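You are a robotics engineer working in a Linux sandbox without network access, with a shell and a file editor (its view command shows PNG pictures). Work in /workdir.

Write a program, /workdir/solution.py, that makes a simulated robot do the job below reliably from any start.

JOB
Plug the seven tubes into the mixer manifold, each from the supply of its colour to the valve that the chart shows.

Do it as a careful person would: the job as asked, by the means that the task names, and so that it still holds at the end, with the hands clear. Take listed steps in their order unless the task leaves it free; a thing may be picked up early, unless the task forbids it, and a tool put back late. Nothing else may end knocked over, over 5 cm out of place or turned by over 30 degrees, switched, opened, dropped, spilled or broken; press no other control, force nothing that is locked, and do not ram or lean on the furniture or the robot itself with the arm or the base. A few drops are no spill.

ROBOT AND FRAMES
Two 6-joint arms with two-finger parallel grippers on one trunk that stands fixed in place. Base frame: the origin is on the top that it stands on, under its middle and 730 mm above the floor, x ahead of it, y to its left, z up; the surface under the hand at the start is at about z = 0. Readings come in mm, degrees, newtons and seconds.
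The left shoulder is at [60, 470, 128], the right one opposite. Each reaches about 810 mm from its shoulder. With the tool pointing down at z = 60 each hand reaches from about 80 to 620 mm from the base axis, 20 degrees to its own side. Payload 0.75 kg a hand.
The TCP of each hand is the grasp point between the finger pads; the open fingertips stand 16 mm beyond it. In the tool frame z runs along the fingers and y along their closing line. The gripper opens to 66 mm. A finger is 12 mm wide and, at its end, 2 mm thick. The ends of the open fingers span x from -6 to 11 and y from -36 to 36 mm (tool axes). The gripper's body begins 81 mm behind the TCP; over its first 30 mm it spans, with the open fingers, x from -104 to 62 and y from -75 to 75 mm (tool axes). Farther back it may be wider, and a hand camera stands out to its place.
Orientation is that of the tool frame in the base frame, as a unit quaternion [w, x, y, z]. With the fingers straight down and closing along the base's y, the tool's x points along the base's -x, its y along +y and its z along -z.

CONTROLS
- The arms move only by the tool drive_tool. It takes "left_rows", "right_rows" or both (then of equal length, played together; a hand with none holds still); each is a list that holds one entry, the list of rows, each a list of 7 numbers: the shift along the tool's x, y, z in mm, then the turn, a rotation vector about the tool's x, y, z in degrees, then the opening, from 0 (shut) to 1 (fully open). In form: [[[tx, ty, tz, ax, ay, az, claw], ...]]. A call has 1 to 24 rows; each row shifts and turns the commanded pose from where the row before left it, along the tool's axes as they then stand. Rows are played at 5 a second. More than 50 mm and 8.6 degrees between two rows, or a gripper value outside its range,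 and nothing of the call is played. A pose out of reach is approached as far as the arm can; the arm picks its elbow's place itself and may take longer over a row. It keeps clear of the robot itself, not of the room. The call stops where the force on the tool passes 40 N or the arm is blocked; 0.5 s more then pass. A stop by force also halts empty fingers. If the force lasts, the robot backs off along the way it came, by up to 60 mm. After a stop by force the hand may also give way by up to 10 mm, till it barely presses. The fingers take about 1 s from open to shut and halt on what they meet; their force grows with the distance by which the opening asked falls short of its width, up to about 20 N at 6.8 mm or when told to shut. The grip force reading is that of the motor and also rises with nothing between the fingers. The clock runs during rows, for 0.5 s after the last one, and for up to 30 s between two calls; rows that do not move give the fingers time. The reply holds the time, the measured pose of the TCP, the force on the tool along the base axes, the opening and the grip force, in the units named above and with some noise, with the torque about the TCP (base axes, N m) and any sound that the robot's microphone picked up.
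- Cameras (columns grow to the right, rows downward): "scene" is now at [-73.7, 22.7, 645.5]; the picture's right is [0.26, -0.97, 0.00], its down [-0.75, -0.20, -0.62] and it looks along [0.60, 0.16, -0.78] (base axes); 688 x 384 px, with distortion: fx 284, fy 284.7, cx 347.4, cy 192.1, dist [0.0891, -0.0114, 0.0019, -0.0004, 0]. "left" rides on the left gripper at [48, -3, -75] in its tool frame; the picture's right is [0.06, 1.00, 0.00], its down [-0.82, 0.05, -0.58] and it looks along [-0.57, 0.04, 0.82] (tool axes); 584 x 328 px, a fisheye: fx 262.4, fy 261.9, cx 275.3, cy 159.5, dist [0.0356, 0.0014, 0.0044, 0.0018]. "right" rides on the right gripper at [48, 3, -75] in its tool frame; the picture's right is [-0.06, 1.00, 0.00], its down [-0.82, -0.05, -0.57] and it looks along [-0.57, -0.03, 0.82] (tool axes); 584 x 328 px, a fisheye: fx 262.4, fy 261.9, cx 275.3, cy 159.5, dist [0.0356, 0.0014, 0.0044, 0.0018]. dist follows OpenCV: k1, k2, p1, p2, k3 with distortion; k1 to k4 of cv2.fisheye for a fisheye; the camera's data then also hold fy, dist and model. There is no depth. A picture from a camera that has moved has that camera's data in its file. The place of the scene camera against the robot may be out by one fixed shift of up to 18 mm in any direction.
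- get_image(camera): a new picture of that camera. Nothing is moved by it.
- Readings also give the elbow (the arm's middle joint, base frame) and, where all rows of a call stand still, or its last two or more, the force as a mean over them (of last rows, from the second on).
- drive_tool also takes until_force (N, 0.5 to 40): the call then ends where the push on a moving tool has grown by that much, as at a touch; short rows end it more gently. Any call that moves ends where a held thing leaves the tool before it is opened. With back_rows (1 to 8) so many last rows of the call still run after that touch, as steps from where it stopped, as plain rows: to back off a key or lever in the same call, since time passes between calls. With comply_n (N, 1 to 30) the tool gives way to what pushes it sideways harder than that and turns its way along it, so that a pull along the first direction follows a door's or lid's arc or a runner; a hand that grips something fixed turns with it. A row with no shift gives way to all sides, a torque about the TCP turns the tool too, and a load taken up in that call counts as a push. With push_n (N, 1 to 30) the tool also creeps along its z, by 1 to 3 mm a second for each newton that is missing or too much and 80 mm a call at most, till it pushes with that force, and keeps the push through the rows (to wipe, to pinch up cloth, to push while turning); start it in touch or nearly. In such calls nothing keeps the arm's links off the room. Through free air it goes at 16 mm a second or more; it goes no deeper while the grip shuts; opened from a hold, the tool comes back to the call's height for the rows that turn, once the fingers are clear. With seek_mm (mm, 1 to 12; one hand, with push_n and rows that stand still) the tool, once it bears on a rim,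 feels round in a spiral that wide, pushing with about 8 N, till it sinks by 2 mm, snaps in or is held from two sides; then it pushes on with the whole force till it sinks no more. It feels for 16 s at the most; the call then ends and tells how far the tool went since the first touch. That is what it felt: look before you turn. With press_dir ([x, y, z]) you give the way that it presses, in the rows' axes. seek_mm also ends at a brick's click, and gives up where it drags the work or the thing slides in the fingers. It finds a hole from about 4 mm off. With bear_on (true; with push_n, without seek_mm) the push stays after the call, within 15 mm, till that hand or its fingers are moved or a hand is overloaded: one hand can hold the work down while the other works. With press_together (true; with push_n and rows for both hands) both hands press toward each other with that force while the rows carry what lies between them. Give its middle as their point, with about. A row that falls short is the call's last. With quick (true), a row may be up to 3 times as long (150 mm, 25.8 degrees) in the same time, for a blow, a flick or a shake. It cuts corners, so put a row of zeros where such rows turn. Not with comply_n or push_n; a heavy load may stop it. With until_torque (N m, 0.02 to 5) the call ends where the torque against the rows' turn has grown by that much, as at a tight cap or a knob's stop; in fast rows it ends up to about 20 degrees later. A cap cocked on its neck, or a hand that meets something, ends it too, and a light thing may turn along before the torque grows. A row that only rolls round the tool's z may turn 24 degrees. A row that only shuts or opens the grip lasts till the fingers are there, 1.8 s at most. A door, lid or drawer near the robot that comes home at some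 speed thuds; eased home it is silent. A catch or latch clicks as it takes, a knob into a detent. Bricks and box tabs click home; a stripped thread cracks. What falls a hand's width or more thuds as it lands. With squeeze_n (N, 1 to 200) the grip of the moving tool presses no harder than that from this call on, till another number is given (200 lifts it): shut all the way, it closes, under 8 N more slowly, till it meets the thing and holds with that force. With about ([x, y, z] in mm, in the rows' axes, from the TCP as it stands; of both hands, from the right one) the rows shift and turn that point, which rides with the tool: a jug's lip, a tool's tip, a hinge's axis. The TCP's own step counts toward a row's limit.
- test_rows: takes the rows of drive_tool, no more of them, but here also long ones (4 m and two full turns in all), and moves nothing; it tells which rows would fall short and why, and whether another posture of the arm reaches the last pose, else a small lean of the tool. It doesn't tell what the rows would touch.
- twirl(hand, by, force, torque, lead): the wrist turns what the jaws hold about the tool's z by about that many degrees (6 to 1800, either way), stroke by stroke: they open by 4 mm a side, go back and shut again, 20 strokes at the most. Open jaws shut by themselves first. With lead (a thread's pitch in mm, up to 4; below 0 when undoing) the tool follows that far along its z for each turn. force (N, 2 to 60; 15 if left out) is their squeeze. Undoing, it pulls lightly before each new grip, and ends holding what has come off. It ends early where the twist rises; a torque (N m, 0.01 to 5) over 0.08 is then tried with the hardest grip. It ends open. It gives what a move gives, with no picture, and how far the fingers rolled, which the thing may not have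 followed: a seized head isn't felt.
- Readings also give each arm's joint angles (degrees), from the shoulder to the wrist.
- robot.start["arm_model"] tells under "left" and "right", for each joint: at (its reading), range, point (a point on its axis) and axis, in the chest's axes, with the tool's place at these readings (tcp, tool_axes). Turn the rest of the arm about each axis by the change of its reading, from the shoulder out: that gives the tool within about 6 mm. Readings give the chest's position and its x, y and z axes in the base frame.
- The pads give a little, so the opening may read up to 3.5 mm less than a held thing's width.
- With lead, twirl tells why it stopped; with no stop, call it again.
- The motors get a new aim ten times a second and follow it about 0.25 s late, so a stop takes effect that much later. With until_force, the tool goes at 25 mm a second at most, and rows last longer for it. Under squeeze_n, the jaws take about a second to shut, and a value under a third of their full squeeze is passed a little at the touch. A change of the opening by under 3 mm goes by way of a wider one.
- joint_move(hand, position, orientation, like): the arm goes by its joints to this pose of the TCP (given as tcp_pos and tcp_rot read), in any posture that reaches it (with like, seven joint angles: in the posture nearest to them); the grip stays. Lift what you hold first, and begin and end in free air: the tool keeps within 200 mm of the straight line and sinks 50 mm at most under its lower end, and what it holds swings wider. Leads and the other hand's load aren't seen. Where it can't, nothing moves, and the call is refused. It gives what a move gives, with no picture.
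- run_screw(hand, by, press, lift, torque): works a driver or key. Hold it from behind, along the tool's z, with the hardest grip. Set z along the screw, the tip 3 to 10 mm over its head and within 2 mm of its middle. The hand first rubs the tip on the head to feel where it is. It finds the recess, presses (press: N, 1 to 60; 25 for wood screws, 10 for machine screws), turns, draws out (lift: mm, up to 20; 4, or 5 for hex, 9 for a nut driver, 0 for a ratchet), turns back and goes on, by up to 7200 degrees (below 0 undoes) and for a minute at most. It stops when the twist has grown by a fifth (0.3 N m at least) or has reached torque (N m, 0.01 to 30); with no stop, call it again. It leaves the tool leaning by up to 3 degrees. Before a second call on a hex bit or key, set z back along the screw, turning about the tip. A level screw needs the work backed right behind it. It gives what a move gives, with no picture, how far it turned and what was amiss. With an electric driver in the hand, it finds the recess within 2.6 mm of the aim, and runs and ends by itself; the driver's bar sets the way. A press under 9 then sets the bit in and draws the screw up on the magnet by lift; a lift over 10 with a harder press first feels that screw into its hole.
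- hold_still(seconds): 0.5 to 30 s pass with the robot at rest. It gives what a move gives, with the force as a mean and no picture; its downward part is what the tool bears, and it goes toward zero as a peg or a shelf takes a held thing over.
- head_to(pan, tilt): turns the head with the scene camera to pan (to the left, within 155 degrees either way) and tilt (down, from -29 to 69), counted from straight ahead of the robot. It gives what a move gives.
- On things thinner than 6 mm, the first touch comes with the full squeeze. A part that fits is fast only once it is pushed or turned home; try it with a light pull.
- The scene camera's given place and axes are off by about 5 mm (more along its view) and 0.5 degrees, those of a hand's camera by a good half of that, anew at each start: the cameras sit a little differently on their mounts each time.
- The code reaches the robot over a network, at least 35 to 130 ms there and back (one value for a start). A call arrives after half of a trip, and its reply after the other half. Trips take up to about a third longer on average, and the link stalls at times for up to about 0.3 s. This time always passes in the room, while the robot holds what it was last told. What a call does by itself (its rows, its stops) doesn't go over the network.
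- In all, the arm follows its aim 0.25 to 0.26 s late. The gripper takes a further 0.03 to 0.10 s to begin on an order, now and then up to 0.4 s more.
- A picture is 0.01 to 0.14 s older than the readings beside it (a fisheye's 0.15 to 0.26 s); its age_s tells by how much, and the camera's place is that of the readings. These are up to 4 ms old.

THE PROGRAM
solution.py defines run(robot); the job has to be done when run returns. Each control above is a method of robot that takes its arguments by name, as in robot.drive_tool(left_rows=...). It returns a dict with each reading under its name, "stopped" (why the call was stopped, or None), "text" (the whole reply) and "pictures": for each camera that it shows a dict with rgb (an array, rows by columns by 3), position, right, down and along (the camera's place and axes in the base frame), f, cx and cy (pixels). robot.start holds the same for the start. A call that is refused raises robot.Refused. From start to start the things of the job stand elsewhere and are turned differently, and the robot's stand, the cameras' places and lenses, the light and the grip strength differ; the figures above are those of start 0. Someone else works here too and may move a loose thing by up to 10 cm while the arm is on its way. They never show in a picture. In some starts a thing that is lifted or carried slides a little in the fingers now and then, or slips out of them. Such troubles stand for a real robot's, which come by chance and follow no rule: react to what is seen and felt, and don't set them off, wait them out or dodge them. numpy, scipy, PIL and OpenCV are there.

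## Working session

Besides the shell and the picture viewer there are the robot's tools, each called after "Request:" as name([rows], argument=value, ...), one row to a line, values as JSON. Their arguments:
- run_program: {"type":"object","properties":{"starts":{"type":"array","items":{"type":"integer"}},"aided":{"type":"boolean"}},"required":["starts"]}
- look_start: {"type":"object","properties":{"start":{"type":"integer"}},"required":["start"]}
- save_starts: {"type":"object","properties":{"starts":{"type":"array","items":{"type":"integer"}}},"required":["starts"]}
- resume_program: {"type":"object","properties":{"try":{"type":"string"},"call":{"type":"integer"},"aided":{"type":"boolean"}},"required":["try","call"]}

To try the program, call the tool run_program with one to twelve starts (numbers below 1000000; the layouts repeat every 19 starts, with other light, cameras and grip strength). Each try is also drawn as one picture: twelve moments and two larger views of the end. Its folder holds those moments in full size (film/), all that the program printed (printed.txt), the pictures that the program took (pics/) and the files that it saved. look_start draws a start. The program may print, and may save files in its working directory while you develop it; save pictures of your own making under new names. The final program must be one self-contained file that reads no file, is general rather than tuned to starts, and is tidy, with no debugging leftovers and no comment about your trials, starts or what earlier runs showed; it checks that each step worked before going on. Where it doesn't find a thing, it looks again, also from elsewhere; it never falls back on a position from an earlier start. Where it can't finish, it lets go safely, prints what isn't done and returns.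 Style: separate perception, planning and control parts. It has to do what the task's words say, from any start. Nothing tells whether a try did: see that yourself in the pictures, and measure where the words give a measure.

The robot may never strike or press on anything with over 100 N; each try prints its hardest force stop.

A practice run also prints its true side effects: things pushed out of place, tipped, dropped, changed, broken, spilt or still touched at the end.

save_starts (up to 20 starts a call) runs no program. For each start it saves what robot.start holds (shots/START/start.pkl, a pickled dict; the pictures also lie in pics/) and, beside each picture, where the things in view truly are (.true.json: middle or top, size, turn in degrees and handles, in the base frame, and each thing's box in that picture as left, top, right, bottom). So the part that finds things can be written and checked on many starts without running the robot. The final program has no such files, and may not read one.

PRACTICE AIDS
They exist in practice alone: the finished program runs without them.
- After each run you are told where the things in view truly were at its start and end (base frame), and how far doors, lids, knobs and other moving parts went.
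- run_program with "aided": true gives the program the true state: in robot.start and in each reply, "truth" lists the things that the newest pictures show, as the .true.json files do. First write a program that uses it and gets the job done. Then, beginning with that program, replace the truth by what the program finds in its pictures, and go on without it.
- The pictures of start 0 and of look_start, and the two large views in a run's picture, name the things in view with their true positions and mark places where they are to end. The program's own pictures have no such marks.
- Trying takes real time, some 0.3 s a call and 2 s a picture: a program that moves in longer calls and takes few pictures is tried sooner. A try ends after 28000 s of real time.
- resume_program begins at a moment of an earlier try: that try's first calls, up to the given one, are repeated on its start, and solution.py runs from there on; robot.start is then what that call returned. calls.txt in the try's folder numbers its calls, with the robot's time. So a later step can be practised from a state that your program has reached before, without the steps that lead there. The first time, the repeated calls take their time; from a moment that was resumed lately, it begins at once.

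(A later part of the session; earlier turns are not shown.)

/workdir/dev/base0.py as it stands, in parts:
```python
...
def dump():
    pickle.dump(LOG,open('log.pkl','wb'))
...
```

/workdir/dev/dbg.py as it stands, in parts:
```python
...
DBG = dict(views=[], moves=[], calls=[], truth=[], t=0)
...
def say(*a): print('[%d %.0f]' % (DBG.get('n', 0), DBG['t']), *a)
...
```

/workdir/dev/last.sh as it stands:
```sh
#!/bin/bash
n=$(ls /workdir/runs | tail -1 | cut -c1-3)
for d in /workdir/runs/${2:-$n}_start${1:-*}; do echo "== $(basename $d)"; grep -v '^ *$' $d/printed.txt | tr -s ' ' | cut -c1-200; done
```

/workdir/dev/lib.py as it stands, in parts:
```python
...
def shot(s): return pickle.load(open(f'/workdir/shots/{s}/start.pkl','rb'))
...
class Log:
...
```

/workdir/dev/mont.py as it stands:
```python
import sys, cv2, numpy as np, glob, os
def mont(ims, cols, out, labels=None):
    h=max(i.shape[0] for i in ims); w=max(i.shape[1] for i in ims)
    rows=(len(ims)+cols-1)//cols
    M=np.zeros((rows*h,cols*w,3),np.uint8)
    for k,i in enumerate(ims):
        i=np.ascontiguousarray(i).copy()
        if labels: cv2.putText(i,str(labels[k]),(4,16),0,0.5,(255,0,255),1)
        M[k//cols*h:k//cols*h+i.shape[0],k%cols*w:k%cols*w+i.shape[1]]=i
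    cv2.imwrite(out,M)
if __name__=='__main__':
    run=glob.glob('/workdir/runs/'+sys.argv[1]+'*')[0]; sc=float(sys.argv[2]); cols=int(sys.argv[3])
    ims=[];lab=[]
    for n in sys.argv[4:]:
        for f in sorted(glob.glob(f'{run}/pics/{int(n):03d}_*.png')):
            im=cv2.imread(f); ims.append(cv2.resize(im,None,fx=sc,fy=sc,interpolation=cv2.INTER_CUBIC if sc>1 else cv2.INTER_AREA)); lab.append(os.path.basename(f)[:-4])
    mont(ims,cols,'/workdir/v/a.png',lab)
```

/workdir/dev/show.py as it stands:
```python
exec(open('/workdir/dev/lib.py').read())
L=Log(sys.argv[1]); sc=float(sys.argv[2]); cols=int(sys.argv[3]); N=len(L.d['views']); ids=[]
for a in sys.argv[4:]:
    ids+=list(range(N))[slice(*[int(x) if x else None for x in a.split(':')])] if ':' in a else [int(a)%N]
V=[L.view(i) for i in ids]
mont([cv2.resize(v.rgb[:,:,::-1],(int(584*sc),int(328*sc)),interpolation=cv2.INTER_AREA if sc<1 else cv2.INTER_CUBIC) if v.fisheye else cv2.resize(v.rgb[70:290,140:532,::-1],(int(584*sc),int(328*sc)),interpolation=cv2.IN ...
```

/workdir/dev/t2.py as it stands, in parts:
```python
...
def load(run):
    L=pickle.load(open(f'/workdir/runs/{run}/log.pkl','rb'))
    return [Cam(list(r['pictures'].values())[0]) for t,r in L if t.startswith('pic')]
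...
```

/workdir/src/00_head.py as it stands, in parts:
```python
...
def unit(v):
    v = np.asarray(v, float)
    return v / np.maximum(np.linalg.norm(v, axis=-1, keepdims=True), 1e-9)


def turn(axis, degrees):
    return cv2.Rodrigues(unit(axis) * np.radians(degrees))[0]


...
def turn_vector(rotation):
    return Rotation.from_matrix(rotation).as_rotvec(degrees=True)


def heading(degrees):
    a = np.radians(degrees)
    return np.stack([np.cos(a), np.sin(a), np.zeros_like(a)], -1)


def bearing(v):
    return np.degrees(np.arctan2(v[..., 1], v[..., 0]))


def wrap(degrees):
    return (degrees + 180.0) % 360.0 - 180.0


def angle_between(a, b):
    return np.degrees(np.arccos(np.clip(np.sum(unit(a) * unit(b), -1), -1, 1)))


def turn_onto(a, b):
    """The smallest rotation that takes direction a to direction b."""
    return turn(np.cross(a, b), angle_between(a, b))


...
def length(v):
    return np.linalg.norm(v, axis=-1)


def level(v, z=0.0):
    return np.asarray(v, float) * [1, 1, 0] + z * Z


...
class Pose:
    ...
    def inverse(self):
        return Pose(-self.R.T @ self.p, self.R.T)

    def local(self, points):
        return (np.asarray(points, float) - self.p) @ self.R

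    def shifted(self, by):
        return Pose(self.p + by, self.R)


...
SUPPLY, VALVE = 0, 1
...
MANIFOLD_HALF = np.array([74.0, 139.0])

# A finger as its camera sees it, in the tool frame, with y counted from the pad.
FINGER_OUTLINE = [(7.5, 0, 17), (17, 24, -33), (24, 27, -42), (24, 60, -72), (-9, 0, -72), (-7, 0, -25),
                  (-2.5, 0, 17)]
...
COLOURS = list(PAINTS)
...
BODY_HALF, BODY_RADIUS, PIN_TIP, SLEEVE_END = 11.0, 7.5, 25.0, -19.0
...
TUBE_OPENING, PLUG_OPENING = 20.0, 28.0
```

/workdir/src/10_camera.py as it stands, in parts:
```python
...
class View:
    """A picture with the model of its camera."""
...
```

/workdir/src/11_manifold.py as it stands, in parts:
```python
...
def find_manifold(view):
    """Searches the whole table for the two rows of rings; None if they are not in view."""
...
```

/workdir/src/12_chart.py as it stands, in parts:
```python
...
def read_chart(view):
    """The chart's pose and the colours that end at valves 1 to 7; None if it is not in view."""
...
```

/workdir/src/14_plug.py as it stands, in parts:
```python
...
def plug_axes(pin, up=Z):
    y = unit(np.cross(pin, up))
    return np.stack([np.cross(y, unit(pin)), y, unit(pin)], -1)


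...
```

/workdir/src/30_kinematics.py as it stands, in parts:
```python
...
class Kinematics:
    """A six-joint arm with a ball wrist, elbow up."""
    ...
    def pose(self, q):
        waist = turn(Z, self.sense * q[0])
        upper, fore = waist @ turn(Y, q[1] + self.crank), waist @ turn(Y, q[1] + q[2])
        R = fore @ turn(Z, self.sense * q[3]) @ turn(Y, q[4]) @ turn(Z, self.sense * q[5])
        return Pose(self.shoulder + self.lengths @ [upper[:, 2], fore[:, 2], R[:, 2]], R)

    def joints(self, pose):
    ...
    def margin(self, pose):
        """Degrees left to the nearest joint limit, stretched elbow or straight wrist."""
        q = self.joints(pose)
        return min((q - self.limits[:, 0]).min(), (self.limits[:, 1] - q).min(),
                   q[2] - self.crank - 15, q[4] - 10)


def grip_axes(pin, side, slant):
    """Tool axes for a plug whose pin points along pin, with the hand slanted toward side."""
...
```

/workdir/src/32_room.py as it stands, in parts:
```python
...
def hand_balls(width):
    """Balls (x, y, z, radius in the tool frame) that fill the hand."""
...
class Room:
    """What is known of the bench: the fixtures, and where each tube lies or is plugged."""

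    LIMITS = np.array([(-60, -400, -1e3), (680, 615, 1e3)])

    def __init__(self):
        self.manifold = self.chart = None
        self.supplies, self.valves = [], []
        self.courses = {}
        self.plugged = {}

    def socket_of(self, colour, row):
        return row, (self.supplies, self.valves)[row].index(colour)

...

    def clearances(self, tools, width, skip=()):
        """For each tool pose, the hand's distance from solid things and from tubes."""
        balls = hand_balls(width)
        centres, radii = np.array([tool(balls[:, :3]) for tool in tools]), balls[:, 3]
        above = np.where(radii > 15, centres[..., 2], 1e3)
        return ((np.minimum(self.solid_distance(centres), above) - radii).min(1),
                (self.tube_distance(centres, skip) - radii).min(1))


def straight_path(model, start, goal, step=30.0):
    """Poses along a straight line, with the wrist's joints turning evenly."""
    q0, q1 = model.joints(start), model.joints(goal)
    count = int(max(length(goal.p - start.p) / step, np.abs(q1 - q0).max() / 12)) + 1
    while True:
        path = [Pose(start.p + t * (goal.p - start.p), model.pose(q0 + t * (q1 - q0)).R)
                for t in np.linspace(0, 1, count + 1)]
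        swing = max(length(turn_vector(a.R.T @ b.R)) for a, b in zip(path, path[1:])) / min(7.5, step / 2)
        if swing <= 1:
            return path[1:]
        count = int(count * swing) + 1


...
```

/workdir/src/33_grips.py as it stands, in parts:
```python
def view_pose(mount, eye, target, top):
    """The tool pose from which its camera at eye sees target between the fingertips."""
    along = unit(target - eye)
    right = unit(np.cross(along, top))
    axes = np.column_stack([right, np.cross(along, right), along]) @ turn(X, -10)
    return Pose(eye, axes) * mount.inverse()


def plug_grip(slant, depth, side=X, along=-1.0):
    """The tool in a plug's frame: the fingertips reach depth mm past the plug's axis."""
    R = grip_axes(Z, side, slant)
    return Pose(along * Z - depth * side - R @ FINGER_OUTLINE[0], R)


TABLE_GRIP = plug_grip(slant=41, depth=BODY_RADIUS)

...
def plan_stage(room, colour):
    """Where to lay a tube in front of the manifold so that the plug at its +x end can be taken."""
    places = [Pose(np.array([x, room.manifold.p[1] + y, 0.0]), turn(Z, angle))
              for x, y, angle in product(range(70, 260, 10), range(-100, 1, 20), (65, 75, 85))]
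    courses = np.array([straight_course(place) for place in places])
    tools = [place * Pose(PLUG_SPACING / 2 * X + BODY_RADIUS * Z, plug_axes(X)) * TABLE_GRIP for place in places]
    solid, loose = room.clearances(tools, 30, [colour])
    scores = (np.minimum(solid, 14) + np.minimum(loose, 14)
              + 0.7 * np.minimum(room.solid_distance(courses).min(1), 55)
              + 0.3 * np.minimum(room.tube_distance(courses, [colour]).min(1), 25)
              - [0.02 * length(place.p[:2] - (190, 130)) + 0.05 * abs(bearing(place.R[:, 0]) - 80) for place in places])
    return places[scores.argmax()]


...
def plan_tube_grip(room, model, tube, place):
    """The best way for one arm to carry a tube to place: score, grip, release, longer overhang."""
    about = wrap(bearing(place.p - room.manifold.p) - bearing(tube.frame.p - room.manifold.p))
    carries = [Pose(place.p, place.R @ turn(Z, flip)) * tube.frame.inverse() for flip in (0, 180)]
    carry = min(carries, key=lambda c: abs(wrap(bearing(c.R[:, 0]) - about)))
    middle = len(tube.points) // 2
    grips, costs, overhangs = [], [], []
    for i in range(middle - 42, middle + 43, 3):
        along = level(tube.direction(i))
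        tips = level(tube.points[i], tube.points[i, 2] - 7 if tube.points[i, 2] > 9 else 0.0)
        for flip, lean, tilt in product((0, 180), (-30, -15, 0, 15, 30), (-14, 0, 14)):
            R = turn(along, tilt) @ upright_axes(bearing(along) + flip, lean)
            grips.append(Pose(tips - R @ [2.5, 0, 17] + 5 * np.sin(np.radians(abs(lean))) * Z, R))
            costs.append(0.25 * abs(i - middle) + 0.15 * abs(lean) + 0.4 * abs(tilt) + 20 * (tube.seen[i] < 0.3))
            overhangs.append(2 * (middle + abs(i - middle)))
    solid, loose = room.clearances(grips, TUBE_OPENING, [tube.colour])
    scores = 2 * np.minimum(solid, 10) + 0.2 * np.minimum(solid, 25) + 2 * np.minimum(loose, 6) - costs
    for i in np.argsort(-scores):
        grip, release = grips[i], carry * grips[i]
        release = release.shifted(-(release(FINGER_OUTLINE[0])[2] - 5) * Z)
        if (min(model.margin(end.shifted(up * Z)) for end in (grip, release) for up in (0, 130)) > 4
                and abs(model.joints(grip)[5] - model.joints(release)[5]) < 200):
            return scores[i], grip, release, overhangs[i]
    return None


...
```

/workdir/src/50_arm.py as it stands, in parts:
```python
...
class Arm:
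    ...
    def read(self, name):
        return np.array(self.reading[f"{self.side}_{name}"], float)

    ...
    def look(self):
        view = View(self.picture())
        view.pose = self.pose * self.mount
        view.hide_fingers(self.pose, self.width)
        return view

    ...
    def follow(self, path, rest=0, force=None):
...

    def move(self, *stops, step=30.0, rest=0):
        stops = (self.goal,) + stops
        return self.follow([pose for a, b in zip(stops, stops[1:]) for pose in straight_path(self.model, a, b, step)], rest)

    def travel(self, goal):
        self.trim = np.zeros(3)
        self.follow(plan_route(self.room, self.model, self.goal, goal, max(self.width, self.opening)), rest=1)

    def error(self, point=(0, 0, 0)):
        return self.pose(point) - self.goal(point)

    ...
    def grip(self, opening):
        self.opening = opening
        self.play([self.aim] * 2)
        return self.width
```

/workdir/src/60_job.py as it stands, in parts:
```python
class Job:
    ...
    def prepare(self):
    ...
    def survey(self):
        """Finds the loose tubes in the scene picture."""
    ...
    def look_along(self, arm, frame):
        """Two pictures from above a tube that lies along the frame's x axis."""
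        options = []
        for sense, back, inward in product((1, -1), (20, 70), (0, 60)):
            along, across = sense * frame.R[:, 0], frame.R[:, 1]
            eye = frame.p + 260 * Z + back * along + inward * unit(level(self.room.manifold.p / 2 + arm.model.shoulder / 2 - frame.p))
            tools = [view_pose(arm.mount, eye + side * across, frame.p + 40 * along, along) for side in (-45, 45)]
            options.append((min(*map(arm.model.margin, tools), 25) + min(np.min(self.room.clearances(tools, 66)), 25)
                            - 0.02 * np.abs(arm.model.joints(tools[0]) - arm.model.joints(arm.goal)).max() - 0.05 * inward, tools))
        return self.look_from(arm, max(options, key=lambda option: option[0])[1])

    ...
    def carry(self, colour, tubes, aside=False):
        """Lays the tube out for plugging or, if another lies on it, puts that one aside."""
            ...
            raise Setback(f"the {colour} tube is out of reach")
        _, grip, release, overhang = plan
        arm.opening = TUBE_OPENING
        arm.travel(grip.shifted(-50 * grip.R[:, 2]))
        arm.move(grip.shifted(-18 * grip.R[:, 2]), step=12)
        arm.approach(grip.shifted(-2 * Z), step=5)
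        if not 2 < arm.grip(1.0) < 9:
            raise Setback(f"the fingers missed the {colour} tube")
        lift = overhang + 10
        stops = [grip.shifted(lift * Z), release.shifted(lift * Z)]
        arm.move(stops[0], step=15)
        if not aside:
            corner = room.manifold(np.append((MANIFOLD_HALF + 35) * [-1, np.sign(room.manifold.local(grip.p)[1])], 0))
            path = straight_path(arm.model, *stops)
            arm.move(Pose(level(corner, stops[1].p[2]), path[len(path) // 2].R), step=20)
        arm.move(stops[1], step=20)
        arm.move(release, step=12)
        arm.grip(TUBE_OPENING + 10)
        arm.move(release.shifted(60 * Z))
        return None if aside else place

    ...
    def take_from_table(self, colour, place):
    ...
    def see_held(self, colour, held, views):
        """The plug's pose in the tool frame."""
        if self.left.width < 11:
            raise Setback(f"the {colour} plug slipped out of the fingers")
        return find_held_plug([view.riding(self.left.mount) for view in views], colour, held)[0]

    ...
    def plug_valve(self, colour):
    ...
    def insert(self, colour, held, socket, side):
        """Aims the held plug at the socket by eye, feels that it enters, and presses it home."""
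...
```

View /workdir/v/a.png

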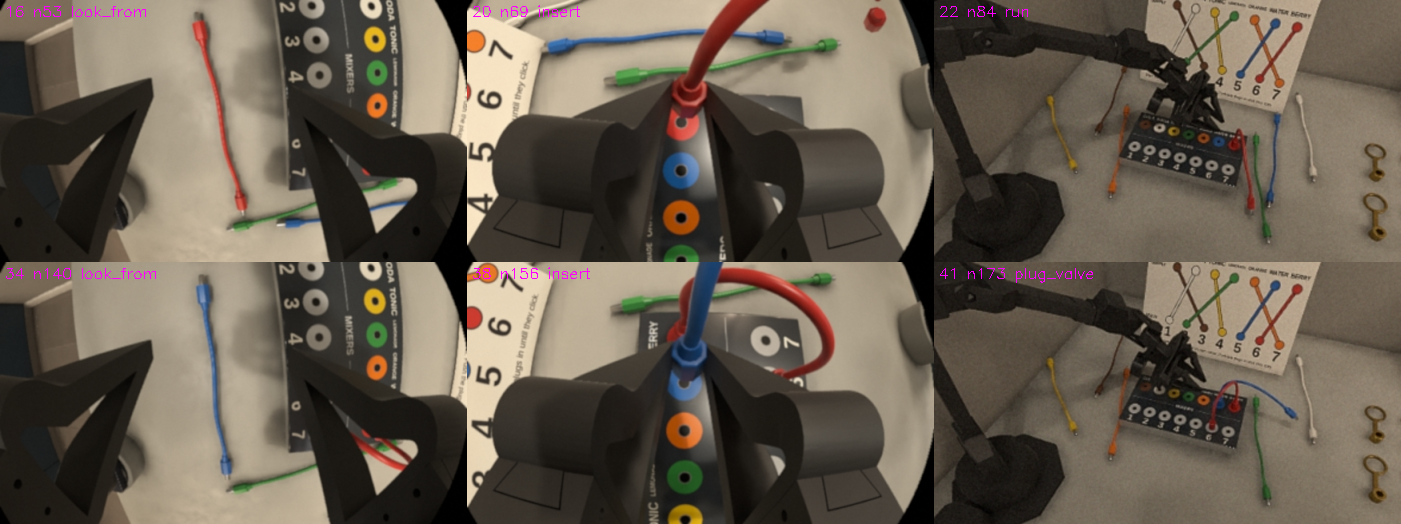

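```bash
cd /workdir && python3 - <<'E'
s=open('src/30_kinematics.py').read()
s=s.replace('''        """Degrees left to the nearest joint limit, stretched elbow or straight wrist."""
        q = self.joints(pose)
        return min((q - self.limits[:, 0]).min(), (self.limits[:, 1] - q).min(),
                   q[2] - self.crank - 15, q[4] - 10)''','''        """Degrees left to a joint limit, a stretched arm, a straight wrist or an elbow at the wall."""
        q = self.joints(pose)
        elbow = self.shoulder + self.lengths[0] * np.sin(np.radians(q[1])) * heading(self.sense * q[0])
        return min((q - self.limits[:, 0]).min(), (self.limits[:, 1] - q).min(), q[2] - self.crank - 15, q[4] - 10,
                   (SIDE_WALL - 70 - abs(elbow[1])) / 5)''')
open('src/30_kinematics.py','w').write(s)
s=open('src/00_head.py').read()
s=s.replace("# A finger as its camera","SIDE_WALL, BACK_WALL = 615.0, 680.0\n\n# A finger as its camera")
open('src/00_head.py','w').write(s)
s=open('src/32_room.py').read()
s=s.replace("(680, 615, 1e3)","(BACK_WALL, SIDE_WALL, 1e3)")
s=s.replace('''    def clearances(self, tools, width, skip=()):
        """For each tool pose, the hand's distance from solid things and from tubes."""
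        balls = hand_balls(width)
''','''    def clearances(self, tools, balls, skip=()):
        """For each tool pose, the distance of the hand's balls from solid things and from tubes."""
''')
s=s[:s.index("def straight_path")]+'''def direct_path(model, start, goal, step=30.0):
    """Poses that swing evenly round the shoulder, with the wrist's joints turning evenly too."""
    q0, q1 = model.joints(start), model.joints(goal)
    ends = np.array([start.p, goal.p]) - level(model.shoulder)
    polar = np.column_stack([length(level(ends)), bearing(ends), ends[:, 2]])
    count = int(max(length(goal.p - start.p) / step, np.abs(q1 - q0).max() / 12)) + 1
    while True:
        path = [Pose(level(model.shoulder + radius * heading(angle), z), model.pose(q).R)
                for (radius, angle, z), q in zip(np.linspace(*polar, count + 1), np.linspace(q0, q1, count + 1))]
        swing = max(length(turn_vector(a.R.T @ b.R)) for a, b in zip(path, path[1:])) / min(7.5, step / 2)
        if swing <= 1:
            return path[1:]
        count = int(count * swing) + 1


def path_through(model, stops, step=30.0):
    return [pose for a, b in zip(stops, stops[1:]) for pose in direct_path(model, a, b, step)]


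def plan_route(room, model, start, goal, balls, step):
    """A path that goes up, or round the front of the manifold, as far as needed to keep clear."""
    need = np.minimum(np.min(room.clearances([start, goal], balls), axis=0) - 3, 25)
    outer = max(room.manifold.local([start.p, goal.p])[:, 1], key=abs)
    corner = room.manifold(np.append((MANIFOLD_HALF + 70) * [-1, np.sign(outer)], 0))
    routes = []
    for detour, top in product((False, True), (0, 70, 120, 170, 220, 270, 320)):
        ends = [Pose(level(end.p, max(end.p[2], top)), end.R) for end in (start, goal)]
        if detour:
            across = direct_path(model, *ends)
            ends.insert(1, Pose(level(corner, max(end.p[2] for end in ends)), across[len(across) // 2].R))
        path = path_through(model, [start, *ends, goal], step)
        places = np.array([pose.p for pose in path])
        wanted = np.min([need[i] + 0.15 * length(places - end.p) for i, end in enumerate((start, goal))], axis=0)
        solid, loose = room.clearances(path, balls) - np.minimum(wanted, 25)
        slack = min(solid.min(), 0.5 * loose.min(), 20 * min(map(model.margin, path)))
        if slack >= 0:
            return path
        routes.append((slack, path))
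    return max(routes, key=lambda route: route[0])[1]
'''
open('src/32_room.py','w').write(s)
s=open('src/33_grips.py').read()
s=s.replace("room.clearances(tools, 30, [colour])","room.clearances(tools, hand_balls(PLUG_OPENING), [colour])").replace("room.clearances(grips, TUBE_OPENING,","room.clearances(grips, hand_balls(TUBE_OPENING),")
open('src/33_grips.py','w').write(s)
s=open('src/50_arm.py').read()
a=s.index("    def move("); b=s.index("    def error(")
s=s[:a]+'''    def move(self, *stops, step=30.0, rest=0):
        return self.follow(path_through(self.model, [self.goal, *stops], step), rest)

    def travel(self, goal, load=(), step=30.0):
        """Goes to goal by a free way; load is the balls of what the hand carries."""
        self.trim = np.zeros(3)
        balls = np.vstack([hand_balls(max(self.width, self.opening)), *load])
        self.follow(plan_route(self.room, self.model, self.goal, goal, balls, step), rest=1)

'''+s[b:]
open('src/50_arm.py','w').write(s)
s=open('src/60_job.py').read()
s=s.replace("self.room.clearances(tools, 66)","self.room.clearances(tools, hand_balls(66))")
a=s.index("        lift = overhang + 10"); b=s.index("        arm.move(release, step=12)")
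s=s[:a]+'''        del room.courses[colour]
        lift = (overhang + 10) * Z
        arm.move(grip.shifted(lift), step=15)
        reach = np.linspace(-overhang, overhang, 13)[:, None]
        drooping = (0.85 * reach * unit(level(grip.R[:, 0])) - 0.85 * np.abs(reach) * Z) @ grip.R
        arm.travel(release.shifted(lift), np.insert(drooping, 3, 10, axis=1), step=20)
'''+s[b:]
s=s.replace("        arm.grip(TUBE_OPENING + 10)\n","        arm.grip(TUBE_OPENING + 10)\n        room.courses[colour] = (release * grip.inverse())(tube.points)\n")
open('src/60_job.py','w').write(s)
E
grep -n straight_path src/*; cat > dev/x3.py <<'E'
@debugged
def run(robot):
    job=DBG['job']=Job(robot); job.prepare(); arm=job.left; room=job.room
    for colour in ['orange','green','yellow','white','brown']:
        place=None
        while place is None: place=job.carry(colour,job.survey())
        held=job.take_from_table(colour,place)
        upright = plug_axes(-Z, Y); start = arm.goal * held; c=np.array([330.,130,270])
        for stop in [start.shifted([0, -20, 150]), Pose(level(start.p, 250) + [40, -60, 0], turn_onto(Z, [-1, -1, 1.2]) @ upright),Pose(c,turn(Y,-30)@upright)]:
            arm.move(stop * held.inverse(), step=15)
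        held=job.see_held(colour,held,[arm.look()])
        def az():
            r=robot.get_image(camera='scene'); h=(arm.pose*held).p
            P=[np.array(t['centre']) for t in r['truth'] if t['name']==colour+' plug' and length(t['centre']-h)>60]
            return round(bearing(P[0]-h)%360) if P else None
        out=[]
        for a in (180,270,340):
            arm.move(Pose(c,turn(np.cross(Z,heading(a)),20)@upright)*held.inverse(),step=15,rest=5); o=[az()]
            arm.move(Pose(c,upright)*held.inverse(),step=8,rest=5); o.append(az())
            robot.hold_still(seconds=10); o.append(az()); out.append(o)
        say('HANG',colour,out)
        for a in (270,200):
            arm.move(Pose(c,turn(np.cross(Z,heading(a)),25)@upright)*held.inverse(),step=15,rest=5)
        seat=room.seat(room.socket_of(colour,SUPPLY))
        for stop in [Pose(level(seat.p, 260) - 30 * X, turn(Y, -35) @ upright), Pose(level(seat.p, 130), turn(Y, -15) @ upright)]:
            arm.move(stop * held.inverse(), step=15)
        job.insert(colour, held, room.socket_of(colour,SUPPLY), 90)
        job.plug_valve(colour)
E
dev/build.sh dev/dbg.py dev/x3.py
```

```text
1441 solution.py
```

Request:
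run_program(starts=[0,1,3,5], aided=true)

```text
start 0: the program ran to its end; ended at 210 s after 109 calls; force stops 0; side effects: mx tube orange is still touched; picture: runs/015_start0/film.png
truly, at the start (base frame, mm): brown tube middle [448.0, 405.0, 5.0]; brown plug middle [327.0, 399.0, 7.0], turned 94.0 degrees; brown plug middle [570.0, 409.0, 7.0], turned 91.0 degrees; white tube middle [261.0, -110.0, 5.0]; white plug middle [140.0, -128.0, 7.0], turned 98.0 degrees; white plug middle [382.0, -93.0, 7.0], turned 98.0 degrees; yellow tube middle [481.0, 481.0, 5.0]; yellow plug middle [359.0, 475.0, 7.0], turned 93.0 degrees; yellow plug middle [603.0, 487.0, 7.0], turned 93.0 degrees; green tube middle [349.0, -2.0, 5.0]; green plug middle [227.0, 1.0, 7.0], turned 89.0 degrees; green plug middle [471.0, -5.0, 7.0], turned 89.0 degrees; orange tube middle [366.0, 370.0, 5.0]; orange plug middle [244.0, 368.0, 7.0], turned 91.0 degrees; orange plug middle [488.0, 373.0, 7.0], turned 91.0 degrees; blue tube middle [369.0, -52.0, 5.0]
truly, at the end (base frame, mm): brown tube middle [448.0, 405.0, 5.0]; brown plug middle [327.0, 399.0, 7.0], turned 94.0 degrees; brown plug middle [570.0, 409.0, 7.0], turned 91.0 degrees; white tube middle [261.0, -110.0, 5.0]; white plug middle [140.0, -128.0, 7.0], turned 98.0 degrees; white plug middle [382.0, -93.0, 7.0], turned 98.0 degrees; yellow plug middle [359.0, 475.0, 7.0], turned 93.0 degrees; yellow plug middle [603.0, 487.0, 7.0], turned 93.0 degrees; green tube middle [349.0, -2.0, 5.0]; green plug middle [227.0, 1.0, 7.0], turned 89.0 degrees; green plug middle [471.0, -5.0, 7.0], turned 89.0 degrees; orange tube middle [449.0, 68.0, 87.0]; orange plug middle [456.0, -23.0, 28.0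], turned 7.0 degrees; orange plug middle [440.0, 137.0, 40.0], turned 1.0 degrees; blue tube middle [369.0, -53.0, 5.0]; blue plug middle [248.0, -39.0, 7.0], turned 84.0 degrees

start 1: the program ran to its end; ended at 233 s after 116 calls; force stops 0; side effects: none; picture: runs/015_start1/film.png
truly, at the start (base frame, mm): brown tube middle [455.0, 437.0, 5.0]; brown plug middle [335.0, 417.0, 7.0], turned 98.0 degrees; brown plug middle [575.0, 462.0, 7.0], turned 102.0 degrees; white tube middle [505.0, -88.0, 5.0]; white plug middle [386.0, -116.0, 7.0], turned 101.0 degrees; white plug middle [621.0, -52.0, 7.0], turned 109.0 degrees; yellow tube middle [294.0, 508.0, 6.0]; yellow plug middle [214.0, 416.0, 7.0], turned 140.0 degrees; yellow plug middle [381.0, 593.0, 7.0], turned 133.0 degrees; green tube middle [324.0, -5.0, 5.0]; green plug middle [209.0, -44.0, 7.0], turned 111.0 degrees; green plug middle [442.0, 27.0, 7.0], turned 103.0 degrees; orange tube middle [304.0, 340.0, 5.0]; orange plug middle [189.0, 302.0, 7.0], turned 108.0 degrees; orange plug middle [420.0, 379.0, 7.0], turned 108.0 degrees; blue tube middle [409.0, -25.0, 5.0]
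truly, at the end (base frame, mm): brown tube middle [455.0, 437.0, 5.0]; brown plug middle [335.0, 417.0, 7.0], turned 98.0 degrees; brown plug middle [575.0, 462.0, 7.0], turned 102.0 degrees; white tube middle [505.0, -88.0, 5.0]; white plug middle [386.0, -116.0, 7.0], turned 101.0 degrees; yellow tube middle [294.0, 508.0, 6.0]; yellow plug middle [214.0, 416.0, 7.0], turned 140.0 degrees; yellow plug middle [381.0, 593.0, 7.0], turned 133.0 degrees; green tube middle [324.0, -5.0, 5.0]; green plug middle [209.0, -44.0, 7.0], turned 111.0 degrees; green plug middle [442.0, 27.0, 7.0], turned 103.0 degrees; orange tube middle [344.0, 93.0, 91.0]; orange plug middle [296.0, 8.0, 41.0], turned -104.0 degrees; orange plug middle [381.0, 148.0, 40.0], turned 47.0 degrees; blue tube middle [409.0, -25.0, 5.0]; blue plug middle [288.0, -36.0, 7.0], turned 94.0 degrees

start 3: the program ran to its end; ended at 130 s after 63 calls; force stops 0; side effects: mx tube orange b is still touched; picture: runs/015_start3/film.png
truly, at the start (base frame, mm): brown tube middle [302.0, 408.0, 5.0]; brown plug middle [181.0, 394.0, 7.0], turned 97.0 degrees; brown plug middle [424.0, 422.0, 7.0], turned 97.0 degrees; white tube middle [412.0, -128.0, 5.0]; white plug middle [297.0, -168.0, 7.0], turned 109.0 degrees; white plug middle [527.0, -87.0, 7.0], turned 109.0 degrees; yellow tube middle [307.0, 505.0, 5.0]; yellow plug middle [186.0, 494.0, 7.0], turned 95.0 degrees; yellow plug middle [428.0, 519.0, 7.0], turned 97.0 degrees; green tube middle [279.0, 23.0, 5.0]; green plug middle [160.0, 47.0, 7.0], turned 78.0 degrees; green plug middle [399.0, -2.0, 7.0], turned 78.0 degrees; orange tube middle [366.0, 357.0, 5.0]; orange plug middle [246.0, 335.0, 7.0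], turned 100.0 degrees; orange plug middle [486.0, 379.0, 7.0], turned 100.0 degrees; blue tube middle [351.0, -54.0, 5.0]
truly, at the end (base frame, mm): brown tube middle [302.0, 408.0, 5.0]; brown plug middle [181.0, 394.0, 7.0], turned 97.0 degrees; brown plug middle [424.0, 422.0, 7.0], turned 97.0 degrees; white tube middle [412.0, -128.0, 5.0]; white plug middle [297.0, -168.0, 7.0], turned 109.0 degrees; white plug middle [527.0, -87.0, 7.0], turned 109.0 degrees; yellow tube middle [307.0, 505.0, 5.0]; yellow plug middle [186.0, 494.0, 7.0], turned 95.0 degrees; green tube middle [279.0, 23.0, 5.0]; green plug middle [160.0, 47.0, 7.0], turned 78.0 degrees; green plug middle [399.0, -2.0, 7.0], turned 78.0 degrees; orange tube middle [149.0, 162.0, 227.0]; orange plug middle [109.0, 114.0, 132.0], turned -33.0 degrees; orange plug middle [211.0, 236.0, 237.0], turned -44.0 degrees; blue tube middle [351.0, -54.0, 5.0]; blue plug middle [230.0, -69.0, 7.0], turned 97.0 degrees

start 5: the program ran to its end; ended at 183 s after 86 calls; force stops 0; side effects: mx tube orange b is still touched; picture: runs/015_start5/film.png
truly, at the start (base frame, mm): brown tube middle [194.0, 357.0, 6.0]; brown plug middle [82.0, 309.0, 7.0], turned 115.0 degrees; brown plug middle [310.0, 397.0, 7.0], turned 109.0 degrees; white tube middle [284.0, -105.0, 5.0]; white plug middle [162.0, -110.0, 7.0], turned 92.0 degrees; white plug middle [406.0, -101.0, 7.0], turned 92.0 degrees; yellow tube middle [322.0, 554.0, 5.0]; yellow plug middle [201.0, 569.0, 7.0], turned 83.0 degrees; yellow plug middle [443.0, 539.0, 7.0], turned 83.0 degrees; green tube middle [238.0, 20.0, 5.0]; green plug middle [116.0, 35.0, 7.0], turned 83.0 degrees; green plug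 middle [359.0, 6.0, 7.0], turned 83.0 degrees; orange tube middle [206.0, 354.0, 9.0]; orange plug middle [84.0, 346.0, 8.0], turned 95.0 degrees; orange plug middle [328.0, 357.0, 8.0], turned 90.0 degrees; blue tube middle [281.0, -41.0, 5.0]
truly, at the end (base frame, mm): brown tube middle [194.0, 357.0, 6.0]; brown plug middle [82.0, 309.0, 7.0], turned 114.0 degrees; brown plug middle [309.0, 397.0, 7.0], turned 109.0 degrees; white tube middle [284.0, -105.0, 5.0]; white plug middle [162.0, -110.0, 7.0], turned 92.0 degrees; white plug middle [406.0, -101.0, 7.0], turned 92.0 degrees; yellow tube middle [322.0, 554.0, 5.0]; yellow plug middle [201.0, 569.0, 7.0], turned 83.0 degrees; yellow plug middle [443.0, 539.0, 7.0], turned 83.0 degrees; green tube middle [238.0, 20.0, 5.0]; green plug middle [116.0, 35.0, 7.0], turned 83.0 degrees; green plug middle [359.0, 6.0, 7.0], turned 83.0 degrees; orange tube middle [182.0, 125.0, 274.0]; orange plug middle [103.0, 111.0, 196.0], turned -66.0 degrees; orange plug middle [274.0, 142.0, 257.0], turned -89.0 degrees; blue tube middle [281.0, -41.0, 5.0]
```

```bash
cd /workdir; dev/last.sh | grep -e == -e HANG -e hanging -e snap -e Setback -e Error -e True -e real
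```

```text
== 015_start0
[85 178] HANG orange [[182, 210, 209], [256, 228, 222], [321, 297, 295]]
[103 199] heard: snap
[109 210] [('plug_valve', 1279), ('look_from', 1177), ('travel', 1041), ('follow', 1032), ('play', 1010)] Setback('the left arm fell short: out of reach')
[109 210] real 196.45880842208862
== 015_start1
[85 186] HANG orange [[184, 221, 220], [261, 225, 223], [319, 278, 282]]
[103 208] heard: snap
[112 224] find_hanging_plug az 238 dist 161 z 42 score 0.73 err [-10.3 -4.5 -1.1] tilt 47/45
[116 233] [('plug_valve', 1285), ('take_plug', 1242), ('approach', 1050), ('move', 1035), ('follow', 1032), ('play', 1010)] Setback('the left arm fell short: stopped in row 9 (left hand): the arm was 
[116 233] real 206.30602097511292
== 015_start3
[63 130] [('move', 1035), ('follow', 1032), ('play', 1010)] Setback('the left arm fell short: stopped in row 9 (left hand): the arm was blocked (upper arm on something outside); the commanded pose is 
[63 130] real 101.51891875267029
== 015_start5
[83 177] HANG orange [[180, 177, 177], [252, 237, 233], [316, 293, 292]]
[86 183] [('move', 1035), ('follow', 1032), ('play', 1010)] Setback('the left arm fell short: stopped in row 4 (left hand): the arm was blocked (upper arm on something outside); the commanded pose is 
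[86 183] real 166.72804856300354
```

```bash
cd /workdir && grep -h Setback runs/015_start1/printed.txt | sed 's/.*Setback//'; dev/last.sh 1 | tail -12 | cut -c1-150; python3 dev/show.py 015_start1 0.8 3 -4 -3 -1; cat > dev/rooms.py <<'E'
exec(open('/workdir/dev/lib.py').read())
out={}
for s in range(19):
    v=View(shot(s)['pictures']['scene']); M=find_manifold(v); C=read_chart(v)
    if M and C:
        out[s]=(level(M.p,32),turn(Z,bearing(M.R[:,0])),C[0].p,C[0].R); print(s,M.p[:2].round(),bearing(M.R[:,0]).round(),M.local(C[0].p)[:2].round(),bearing(C[0].R[:,0]).round(),end=' | ')
pickle.dump(out,open('dev/rooms.pkl','wb'))
E
python3 dev/rooms.py; cat >> dev/lib.py <<'E'
def rooms():
    for s,(a,b,c,d) in pickle.load(open('/workdir/dev/rooms.pkl','rb')).items():
        r=Room(); r.manifold=Pose(a,b); r.chart=Pose(c,d); r.supplies=COLOURS; r.valves=['white','green','brown','yellow','blue','red','orange']; yield s,r
E
```

```text
('the left arm fell short: stopped in row 9 (left hand): the arm was blocked; the commanded pose is now the measured one')
[63 130] find_held_plug [19] orange [-0.9 0.3 16.7] slant 39.4 score 0.54 err [-6.1 -0.9 -0.2] tilt 93/92
[67 138] find_held_plug [20] orange [-1. 0.3 18.2] slant 38.9 score 0.59 err [-8.4 -5.9 -3.1] tilt 30/29
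[85 186] HANG orange [[184, 221, 220], [261, 225, 223], [319, 278, 282]]
[91 196] track_manifold (21, '[ 0. 0.1 -0.1] [ 0.1 -0. 0.1]')
[91 196] find_held_plug [21] orange [-1.4 0.2 18.9] slant 38.9 score 0.64 err [-8.7 -6.4 -3.8] tilt 1/1
[93 198] track_manifold (22, '[-0.2 0.1 -0.3] [-0.2 0.1 -0. ]')
[93 198] find_held_plug [22] orange [-1.5 0.3 18.9] slant 38.9 score 0.65 err [-9.3 -6.6 -3.9] tilt 1/2
[103 208] heard: snap
[112 224] find_hanging_plug az 238 dist 161 z 42 score 0.73 err [-10.3 -4.5 -1.1] tilt 47/45
[115 230] fit_plug [24, 25, 26] orange [286.7 5.1 42.2] pin [-3.7 -6. -7. ] score 0.75 err [-10.4 -4.7 -0.9] tilt 45/45
[116 233] [('plug_valve', 1285), ('take_plug', 1242), ('approach', 1050), ('move', 1035), ('follow', 1032), ('play', 1010)] Setback('the left arm fell
[116 233] real 206.30602097511292
0 [396. 173.] 2.0 [162. -15.] 2.0 | 1 [351. 178.] 3.0 [214. -30.] 1.0 | 2 [395. 190.] 5.0 [174. -42.] 2.0 | 4 [370. 188.] 11.0 [163. -74.] 0.0 | 5 [276. 175.] -5.0 [189. -21.] 1.0 | 6 [430. 190.] -5.0 [133.  -8.] 1.0 | 7 [381. 199.] -2.0 [183. -39.] 1.0 | 8 [340. 198.] -2.0 [165. -23.] 0.0 | 9 [337. 195.] -16.0 [218.  36.] 1.0 | 10 [390. 187.] 4.0 [120. -27.] 1.0 | 11 [365. 190.] 1.0 [178. -36.] 2.0 | 13 [372. 199.] 6.0 [199.  -1.] 1.0 | 14 [341. 186.] -2.0 [211. -12.] 1.0 | 15 [387. 197.] -1.0 [172. -24.] 0.0 | 17 [429. 180.] -8.0 [152. -11.] 2.0 | 18 [374. 185.] 4.0 [204. -30.] 2.0 | 
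```

View /workdir/v/a.png

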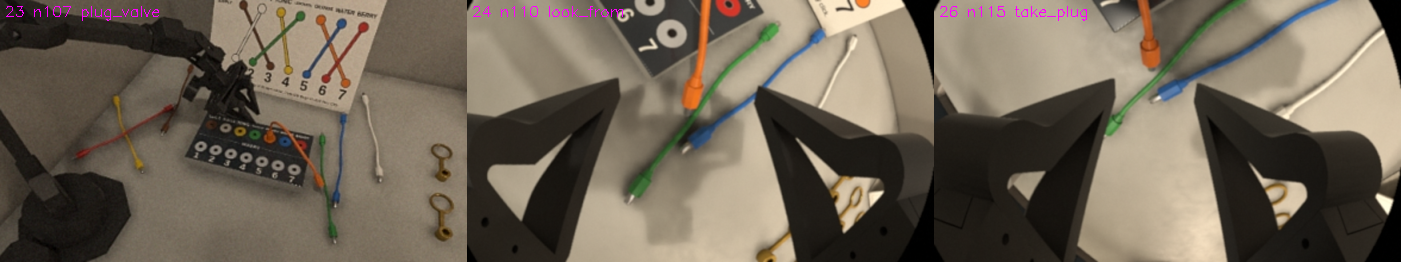

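```bash
cd /workdir && cat > dev/moves.py <<'E'
exec(open('/workdir/dev/lib.py').read())
L=Log(sys.argv[1]); a,b=int(sys.argv[2]),int(sys.argv[3]); np.set_printoptions(precision=1)
for side,n,qc,qr,qg,s,trim,F,T,w,e in L.d['moves']:
    if a<=n<=b: print(n,side[0],Kinematics(shot(0),side).pose(qr).p.round(),'q',qr.round(),'c-q',qc-qr,'err',e,'F',F.round(),w)
E
python3 dev/moves.py 015_start1 103 116 | tr -s ' '; tail -12 runs/015_start1/calls.txt
```

```text
103 l [375. 157. 50.] q [ 32. 15. 114. 51. 40. 79.] c-q [ 0.1 0.9 1.2 -0.3 -0.1 -0.1] err [-0.7 -0.5 -2.6] F [ 4. -4. 9.] 13.9
104 l [375. 157. 50.] q [ 32. 15. 114. 51. 40. 80.] c-q [ 0.5 0.1 0.4 0.3 -0.4 -0.1] err [ 0.2 -0.1 -0.1] F [0. 1. 8.] 13.9
105 l [375. 157. 49.] q [ 32. 15. 114. 50. 40. 80.] c-q [ 0.4 0.1 0.3 0.9 -0.3 -0.2] err [-0.6 0.7 -1.2] F [-0. 1. 2.] 27.7
106 l [373. 193. 98.] q [ 27. 7. 115. 44. 48. 84.] c-q [-0.2 -0.9 0.3 0.6 0.3 -0.2] err [-2.5 -1.5 1.1] F [ 5. -3. -2.] 27.7
109 l [261. 2. 133.] q [ 79. 41. 53. -34. 99. -48.] c-q [-0.1 0.4 -1. 0.6 0.3 0.1] err [-1.1 2.2 -5.4] F [-1. 1. 0.] 65.9
111 l [302. 14. 102.] q [ 70. 62. 18. -24. 122. -74.] c-q [ 0. 2. -5.6 0. 2.6 -1.1] err [ -6. 39.8 -33.9] F [ 1. -2. 1.] 65.9
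113 l [300. -11. 138.] q [ 66. 54. 21. -6. 114. -64.] c-q [ -0.5 -18.2 33. 2.4 -23.3 2.8] err [ 6.9 -11.2 7.8] F [ 2. -4. 2.] 37.8
114 l [300. -13. 133.] q [ 65. 54. 21. -5. 113. -63.] c-q [ -0.2 -16.6 39.4 0.8 -29.9 1.5] err [ 6.4 -14.8 42.8] F [ 1. -4. 2.] 37.8
105 210.3 s drive_tool
106 212.1 s drive_tool
107 212.3 s get_image
108 217.9 s drive_tool
109 221.8 s drive_tool
110 221.9 s get_image
111 224.4 s drive_tool
112 224.5 s get_image
113 228.6 s drive_tool
114 229.8 s drive_tool
115 229.9 s get_image
116 233.4 s drive_tool
```

```bash
cd /workdir && python3 - <<'E'
s=open('src/33_grips.py').read()
s=s.replace('''def plug_grip(slant''','''def plan_views(room, arm, target, height, tops, lead=0.0):
    """Two tool poses side by side above target, the pictures' top toward one of the bearings."""
    inward = unit(level(arm.model.shoulder - target))
    now = arm.model.joints(arm.goal)
    options = []
    for top, back, closer, rise in product(heading(np.array(tops)), (-20, 40), (-70, 0, 60, 120), (height, 0.8 * height)):
        eye = target + rise * Z + (back + lead) * top + closer * inward
        tools = [view_pose(arm.mount, eye + side * np.cross(Z, top), target + lead * top, top) for side in (-45, 45)]
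        score = (3 * min(*map(arm.model.margin, tools), 10) + min(np.min(room.clearances(tools, hand_balls(66))), 25)
                 - 0.02 * np.abs(arm.model.joints(tools[0]) - now).max() - 0.04 * abs(closer) + 0.08 * rise)
        options.append((score, tools))
    return max(options, key=lambda option: option[0])[1]


def plug_grip(slant''')
s+='''

def plan_hanging_grip(room, model, colour, plug, supply):
    """The side from which the hand can best take a hanging plug; None if there is none."""
    pin, options = plug.R[:, 2], []
    for roll in range(-90, 91, 15):
        side = turn(pin, roll) @ (unit(level(plug.p - supply.p)) + Z)
        grip = Pose(plug.p, plug_axes(pin, side)) * AIR_GRIP
        tools = [grip.shifted(-back * grip.R[:, 2]) for back in (0, 30, 70)]
        solid, loose = np.min(room.clearances(tools, hand_balls(PLUG_OPENING), [colour]), axis=1)
        margin = min(map(model.margin, tools))
        twist = angle_between(turn_onto(pin, -Z) @ plug_axes(pin, side)[:, 0], -X)
        if solid > 1 and loose > -6 and margin > 2:
            options.append((min(solid, 10) + 2 * min(loose, 8) + min(margin, 10) - 0.06 * twist - 0.08 * abs(roll), side))
    return max(options, key=lambda option: option[0])[1] if options else None


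def plan_supply_side(room, model, seat, held):
    """The hand's bearing from a supply. The tube droops the other way, so this is near the chart."""
    for side in range(45, 90, 5):
        tool = Pose(seat.p + 25 * Z, plug_axes(-Z, heading(side))) * held.inverse()
        tools = [tool, tool.shifted(-40 * tool.R[:, 2])]
        if room.clearances(tools, hand_balls(PLUG_OPENING))[0].min() > 22 and min(map(model.margin, tools)) > 8:
            return side
    return 90


def leaning(side, toward, degrees):
    """Axes of a plug with the hand at one bearing and the tube leaning toward another."""
    return turn(heading(toward + 90), degrees) @ plug_axes(-Z, heading(side))


def plan_raise(start, seat, side):
    """Plug poses from the table to above a supply, which bend the tube toward the robot."""
    return [start.shifted([10, -40, 110]),
            Pose(np.array([max(start.p[0] + 50, 250), min(start.p[1] - 130, 130), 200]), leaning(90, 205, 60)),
            Pose(level(seat.p, 230) - 50 * X, leaning(side + 15, 175, 35)),
            Pose(level(seat.p, 150), leaning(side, 170, 18))]


def plan_arch(start, supply, seat):
    """Plug poses that bend a tube from its supply over the other tubes to above its valve."""
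    out, toward = bearing(start.p - supply.p), bearing(seat.p - supply.p)
    span = length(seat.p - supply.p)
    return [Pose(level(supply.p, height) + distance * heading(way), leaning(180 + 0.3 * wrap(way - 180), way + 180, lean))
            for way, distance, height, lean in ((out, 160, max(120, start.p[2] + 30), 55), (out, 125, 175, 70),
                                                (toward, 125, 175, 60), (toward, span + 15, 130, 20))]
'''
s=s.replace("TABLE_GRIP = plug_grip(slant=41, depth=BODY_RADIUS)","TABLE_GRIP, AIR_GRIP = plug_grip(42, BODY_RADIUS + 2), plug_grip(48, BODY_RADIUS + 2)")
s=s.replace('''def plug_grip(slant, depth, side=X, along=-1.0):
    """The tool in a plug's frame: the fingertips reach depth mm past the plug's axis."""
    R = grip_axes(Z, side, slant)
    return Pose(along * Z - depth * side - R @ FINGER_OUTLINE[0], R)''','''def plug_grip(slant, depth):
    """The tool in a plug's frame: it comes from +x, and its tips reach depth mm past the axis."""
    R = grip_axes(Z, X, slant)
    return Pose(-depth * X - R @ FINGER_OUTLINE[0], R)''')
open('src/33_grips.py','w').write(s)
E
cat > dev/t14.py <<'E'
exec(open('/workdir/dev/lib.py').read())
K=Kinematics(shot(0),'left'); np.set_printoptions(precision=0)
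held=plug_grip(42,7.5).inverse(); h2=AIR_GRIP.inverse()
for s,room in rooms():
    if s not in (0,5,6,9,10,4): continue
    place=plan_stage(room,'red'); print(s,place.p,bearing(place.R[:,0]).round())
    for colour in ('red','orange','yellow','brown'):
        seat=room.seat(room.socket_of(colour,SUPPLY)); side=plan_supply_side(room,K,seat,held)
        start=place*Pose(119*X+7.5*Z,plug_axes(X))
        st=[p*held.inverse() for p in [start]+plan_raise(start,seat,side)+[Pose(seat.p+60*Z,leaning(side,0,0))]]
        seg=[direct_path(K,a,b,15) for a,b in zip(st,st[1:])]
        print(' ',colour,side,'m',np.array([min(map(K.margin,p)) for p in seg]),'c',np.array([room.clearances(p,hand_balls(15))[0].min() for p in seg]),sum(map(len,seg)),end='')
        v=room.seat(room.socket_of(colour,VALVE))
        for az in (130,180,230,275):
            plug=Pose(level(seat.p,47)+161*heading(az),plug_axes(heading(az)-Z)); sd=plan_hanging_grip(room,K,colour,plug,seat)
            if sd is None: print(' |',az,None,end=''); continue
            st=[p*h2.inverse() for p in [Pose(plug.p,plug_axes(plug.R[:,2],sd))]+plan_arch(plug,seat,v)+[Pose(v.p+60*Z,leaning(180,0,0)),Pose(v.p,leaning(180,0,0))]]
            seg=[direct_path(K,a,b,15) for a,b in zip(st,st[1:])]; m=np.array([min(map(K.margin,p)) for p in seg])
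            print(' |',az,m.min().round(),m.argmin(),end='')
        print()
E
python3 dev/t14.py | tr -s ' '
```

```text
0 [190. 133. 0.] 75.0
 red 45 m [18. -3. 7. 24. 16.] c [ 31. 78. 133. 102. 54.] 40 | 130 7.0 1 | 180 14.0 2 | 230 14.0 2 | 275 14.0 2
 orange 45 m [18. -3. 6. 17. 28.] c [ 31. 78. 136. 103. 54.] 40 | 130 14.0 1 | 180 23.0 1 | 230 25.0 1 | 275 14.0 1
 yellow 45 m [18. -3. 6. 13. 23.] c [ 31. 78. 138. 103. 55.] 41 | 130 10.0 1 | 180 16.0 0 | 230 17.0 1 | 275 7.0 1
 brown 45 m [18. -3. 5. 14. 18.] c [ 31. 78. 138. 103. 55.] 44 | 130 5.0 1 | 180 9.0 0 | 230 11.0 2 | 275 -1.0 1
4 [190. 128. 0.] 85.0
 red 45 m [12. -4. 1. 21. 26.] c [ 31. 64. 118. 99. 50.] 117 | 130 11.0 1 | 180 19.0 2 | 230 20.0 2 | 275 19.0 1
 orange 45 m [12. -4. 1. 14. 26.] c [ 31. 64. 122. 110. 63.] 116 | 130 15.0 0 | 180 21.0 0 | 230 20.0 1 | 275 13.0 1
 yellow 45 m [12. -4. 1. 11. 20.] c [ 31. 64. 122. 110. 65.] 117 | 130 8.0 0 | 180 11.0 0 | 230 12.0 2 | 275 8.0 1
 brown 45 m [12. -4. 1. 13. 16.] c [ 31. 64. 123. 110. 65.] 117 | 130 2.0 0 | 180 3.0 0 | 230 4.0 2 | 275 2.0 1
5 [140. 155. 0.] 85.0
 red 45 m [ 7. -4. 1. 12. 27.] c [ 25. 57. 85. 110. 65.] 116 | 130 10.0 1 | 180 20.0 2 | 230 20.0 2 | 275 19.0 0
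 orange 45 m [ 7. -4. 1. 4. 21.] c [ 25. 57. 104. 110. 65.] 116 | 130 12.0 0 | 180 16.0 2 | 230 14.0 1 | 275 16.0 2
 yellow 45 m [ 7. -4. -2. 2. 16.] c [ 25. 57. 120. 110. 65.] 117 | 130 1.0 0 | 180 5.0 0 | 230 5.0 1 | 275 6.0 2
 brown 45 m [ 7. -4. -0. 7. 15.] c [ 25. 57. 121. 110. 65.] 117 | 130 -7.0 0 | 180 -4.0 0 | 230 -2.0 2 | 275 -2.0 2
6 [190. 130. 0.] 75.0
 red 50 m [18. -3. 7. 23. 18.] c [ 31. 76. 133. 95. 48.] 41 | 130 8.0 1 | 180 13.0 2 | 230 14.0 2 | 275 14.0 2
 orange 50 m [18. -3. 7. 17. 28.] c [ 31. 76. 135. 88. 41.] 41 | 130 10.0 1 | 180 21.0 1 | 230 25.0 1 | 275 10.0 1
 yellow 55 m [18. -3. 6. 15. 22.] c [ 31. 76. 137. 87. 43.] 43 | 130 5.0 1 | 180 18.0 3 | 230 18.0 3 | 275 2.0 1
 brown 60 m [18. -3. 5. 15. 17.] c [ 31. 76. 126. 89. 48.] 47 | 130 -1.0 1 | 180 13.0 0 | 230 14.0 3 | 275 -7.0 1
9 [180. 135. 0.] 75.0
 red 45 m [17. -5. 5. 13. 28.] c [ 26. 71. 130. 110. 65.] 38 | 130 12.0 1 | 180 17.0 3 | 230 17.0 3 | 275 17.0 3
 orange 45 m [17. -5. 4. 9. 23.] c [ 26. 71. 133. 110. 65.] 39 | 130 14.0 0 | 180 18.0 2 | 230 17.0 1 | 275 18.0 2
 yellow 45 m [17. -5. 4. 9. 20.] c [ 26. 71. 134. 110. 65.] 41 | 130 7.0 0 | 180 8.0 3 | 230 8.0 3 | 275 8.0 3
 brown 45 m [17. -5. 4. 13. 17.] c [ 26. 71. 134. 110. 65.] 44 | 130 4.0 3 | 180 4.0 3 | 230 4.0 3 | 275 1.0 1
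10 [190. 127. 0.] 75.0
 red 60 m [18. -3. 7. 18. 30.] c [ 31. 74. 135. 83. 42.] 39 | 130 10.0 1 | 180 16.0 2 | 230 17.0 2 | 275 17.0 2
 orange 60 m [18. -3. 7. 13. 24.] c [ 31. 74. 138. 87. 45.] 39 | 130 14.0 1 | 180 23.0 0 | 230 22.0 1 | 275 13.0 1
 yellow 60 m [18. -3. 6. 11. 19.] c [ 31. 74. 138. 90. 48.] 41 | 130 10.0 1 | 180 14.0 0 | 230 15.0 1 | 275 6.0 1
 brown 55 m [18. -3. 6. 14. 16.] c [ 31. 74. 127. 89. 45.] 45 | 130 4.0 1 | 180 8.0 0 | 230 9.0 2 | 275 -2.0 1
```

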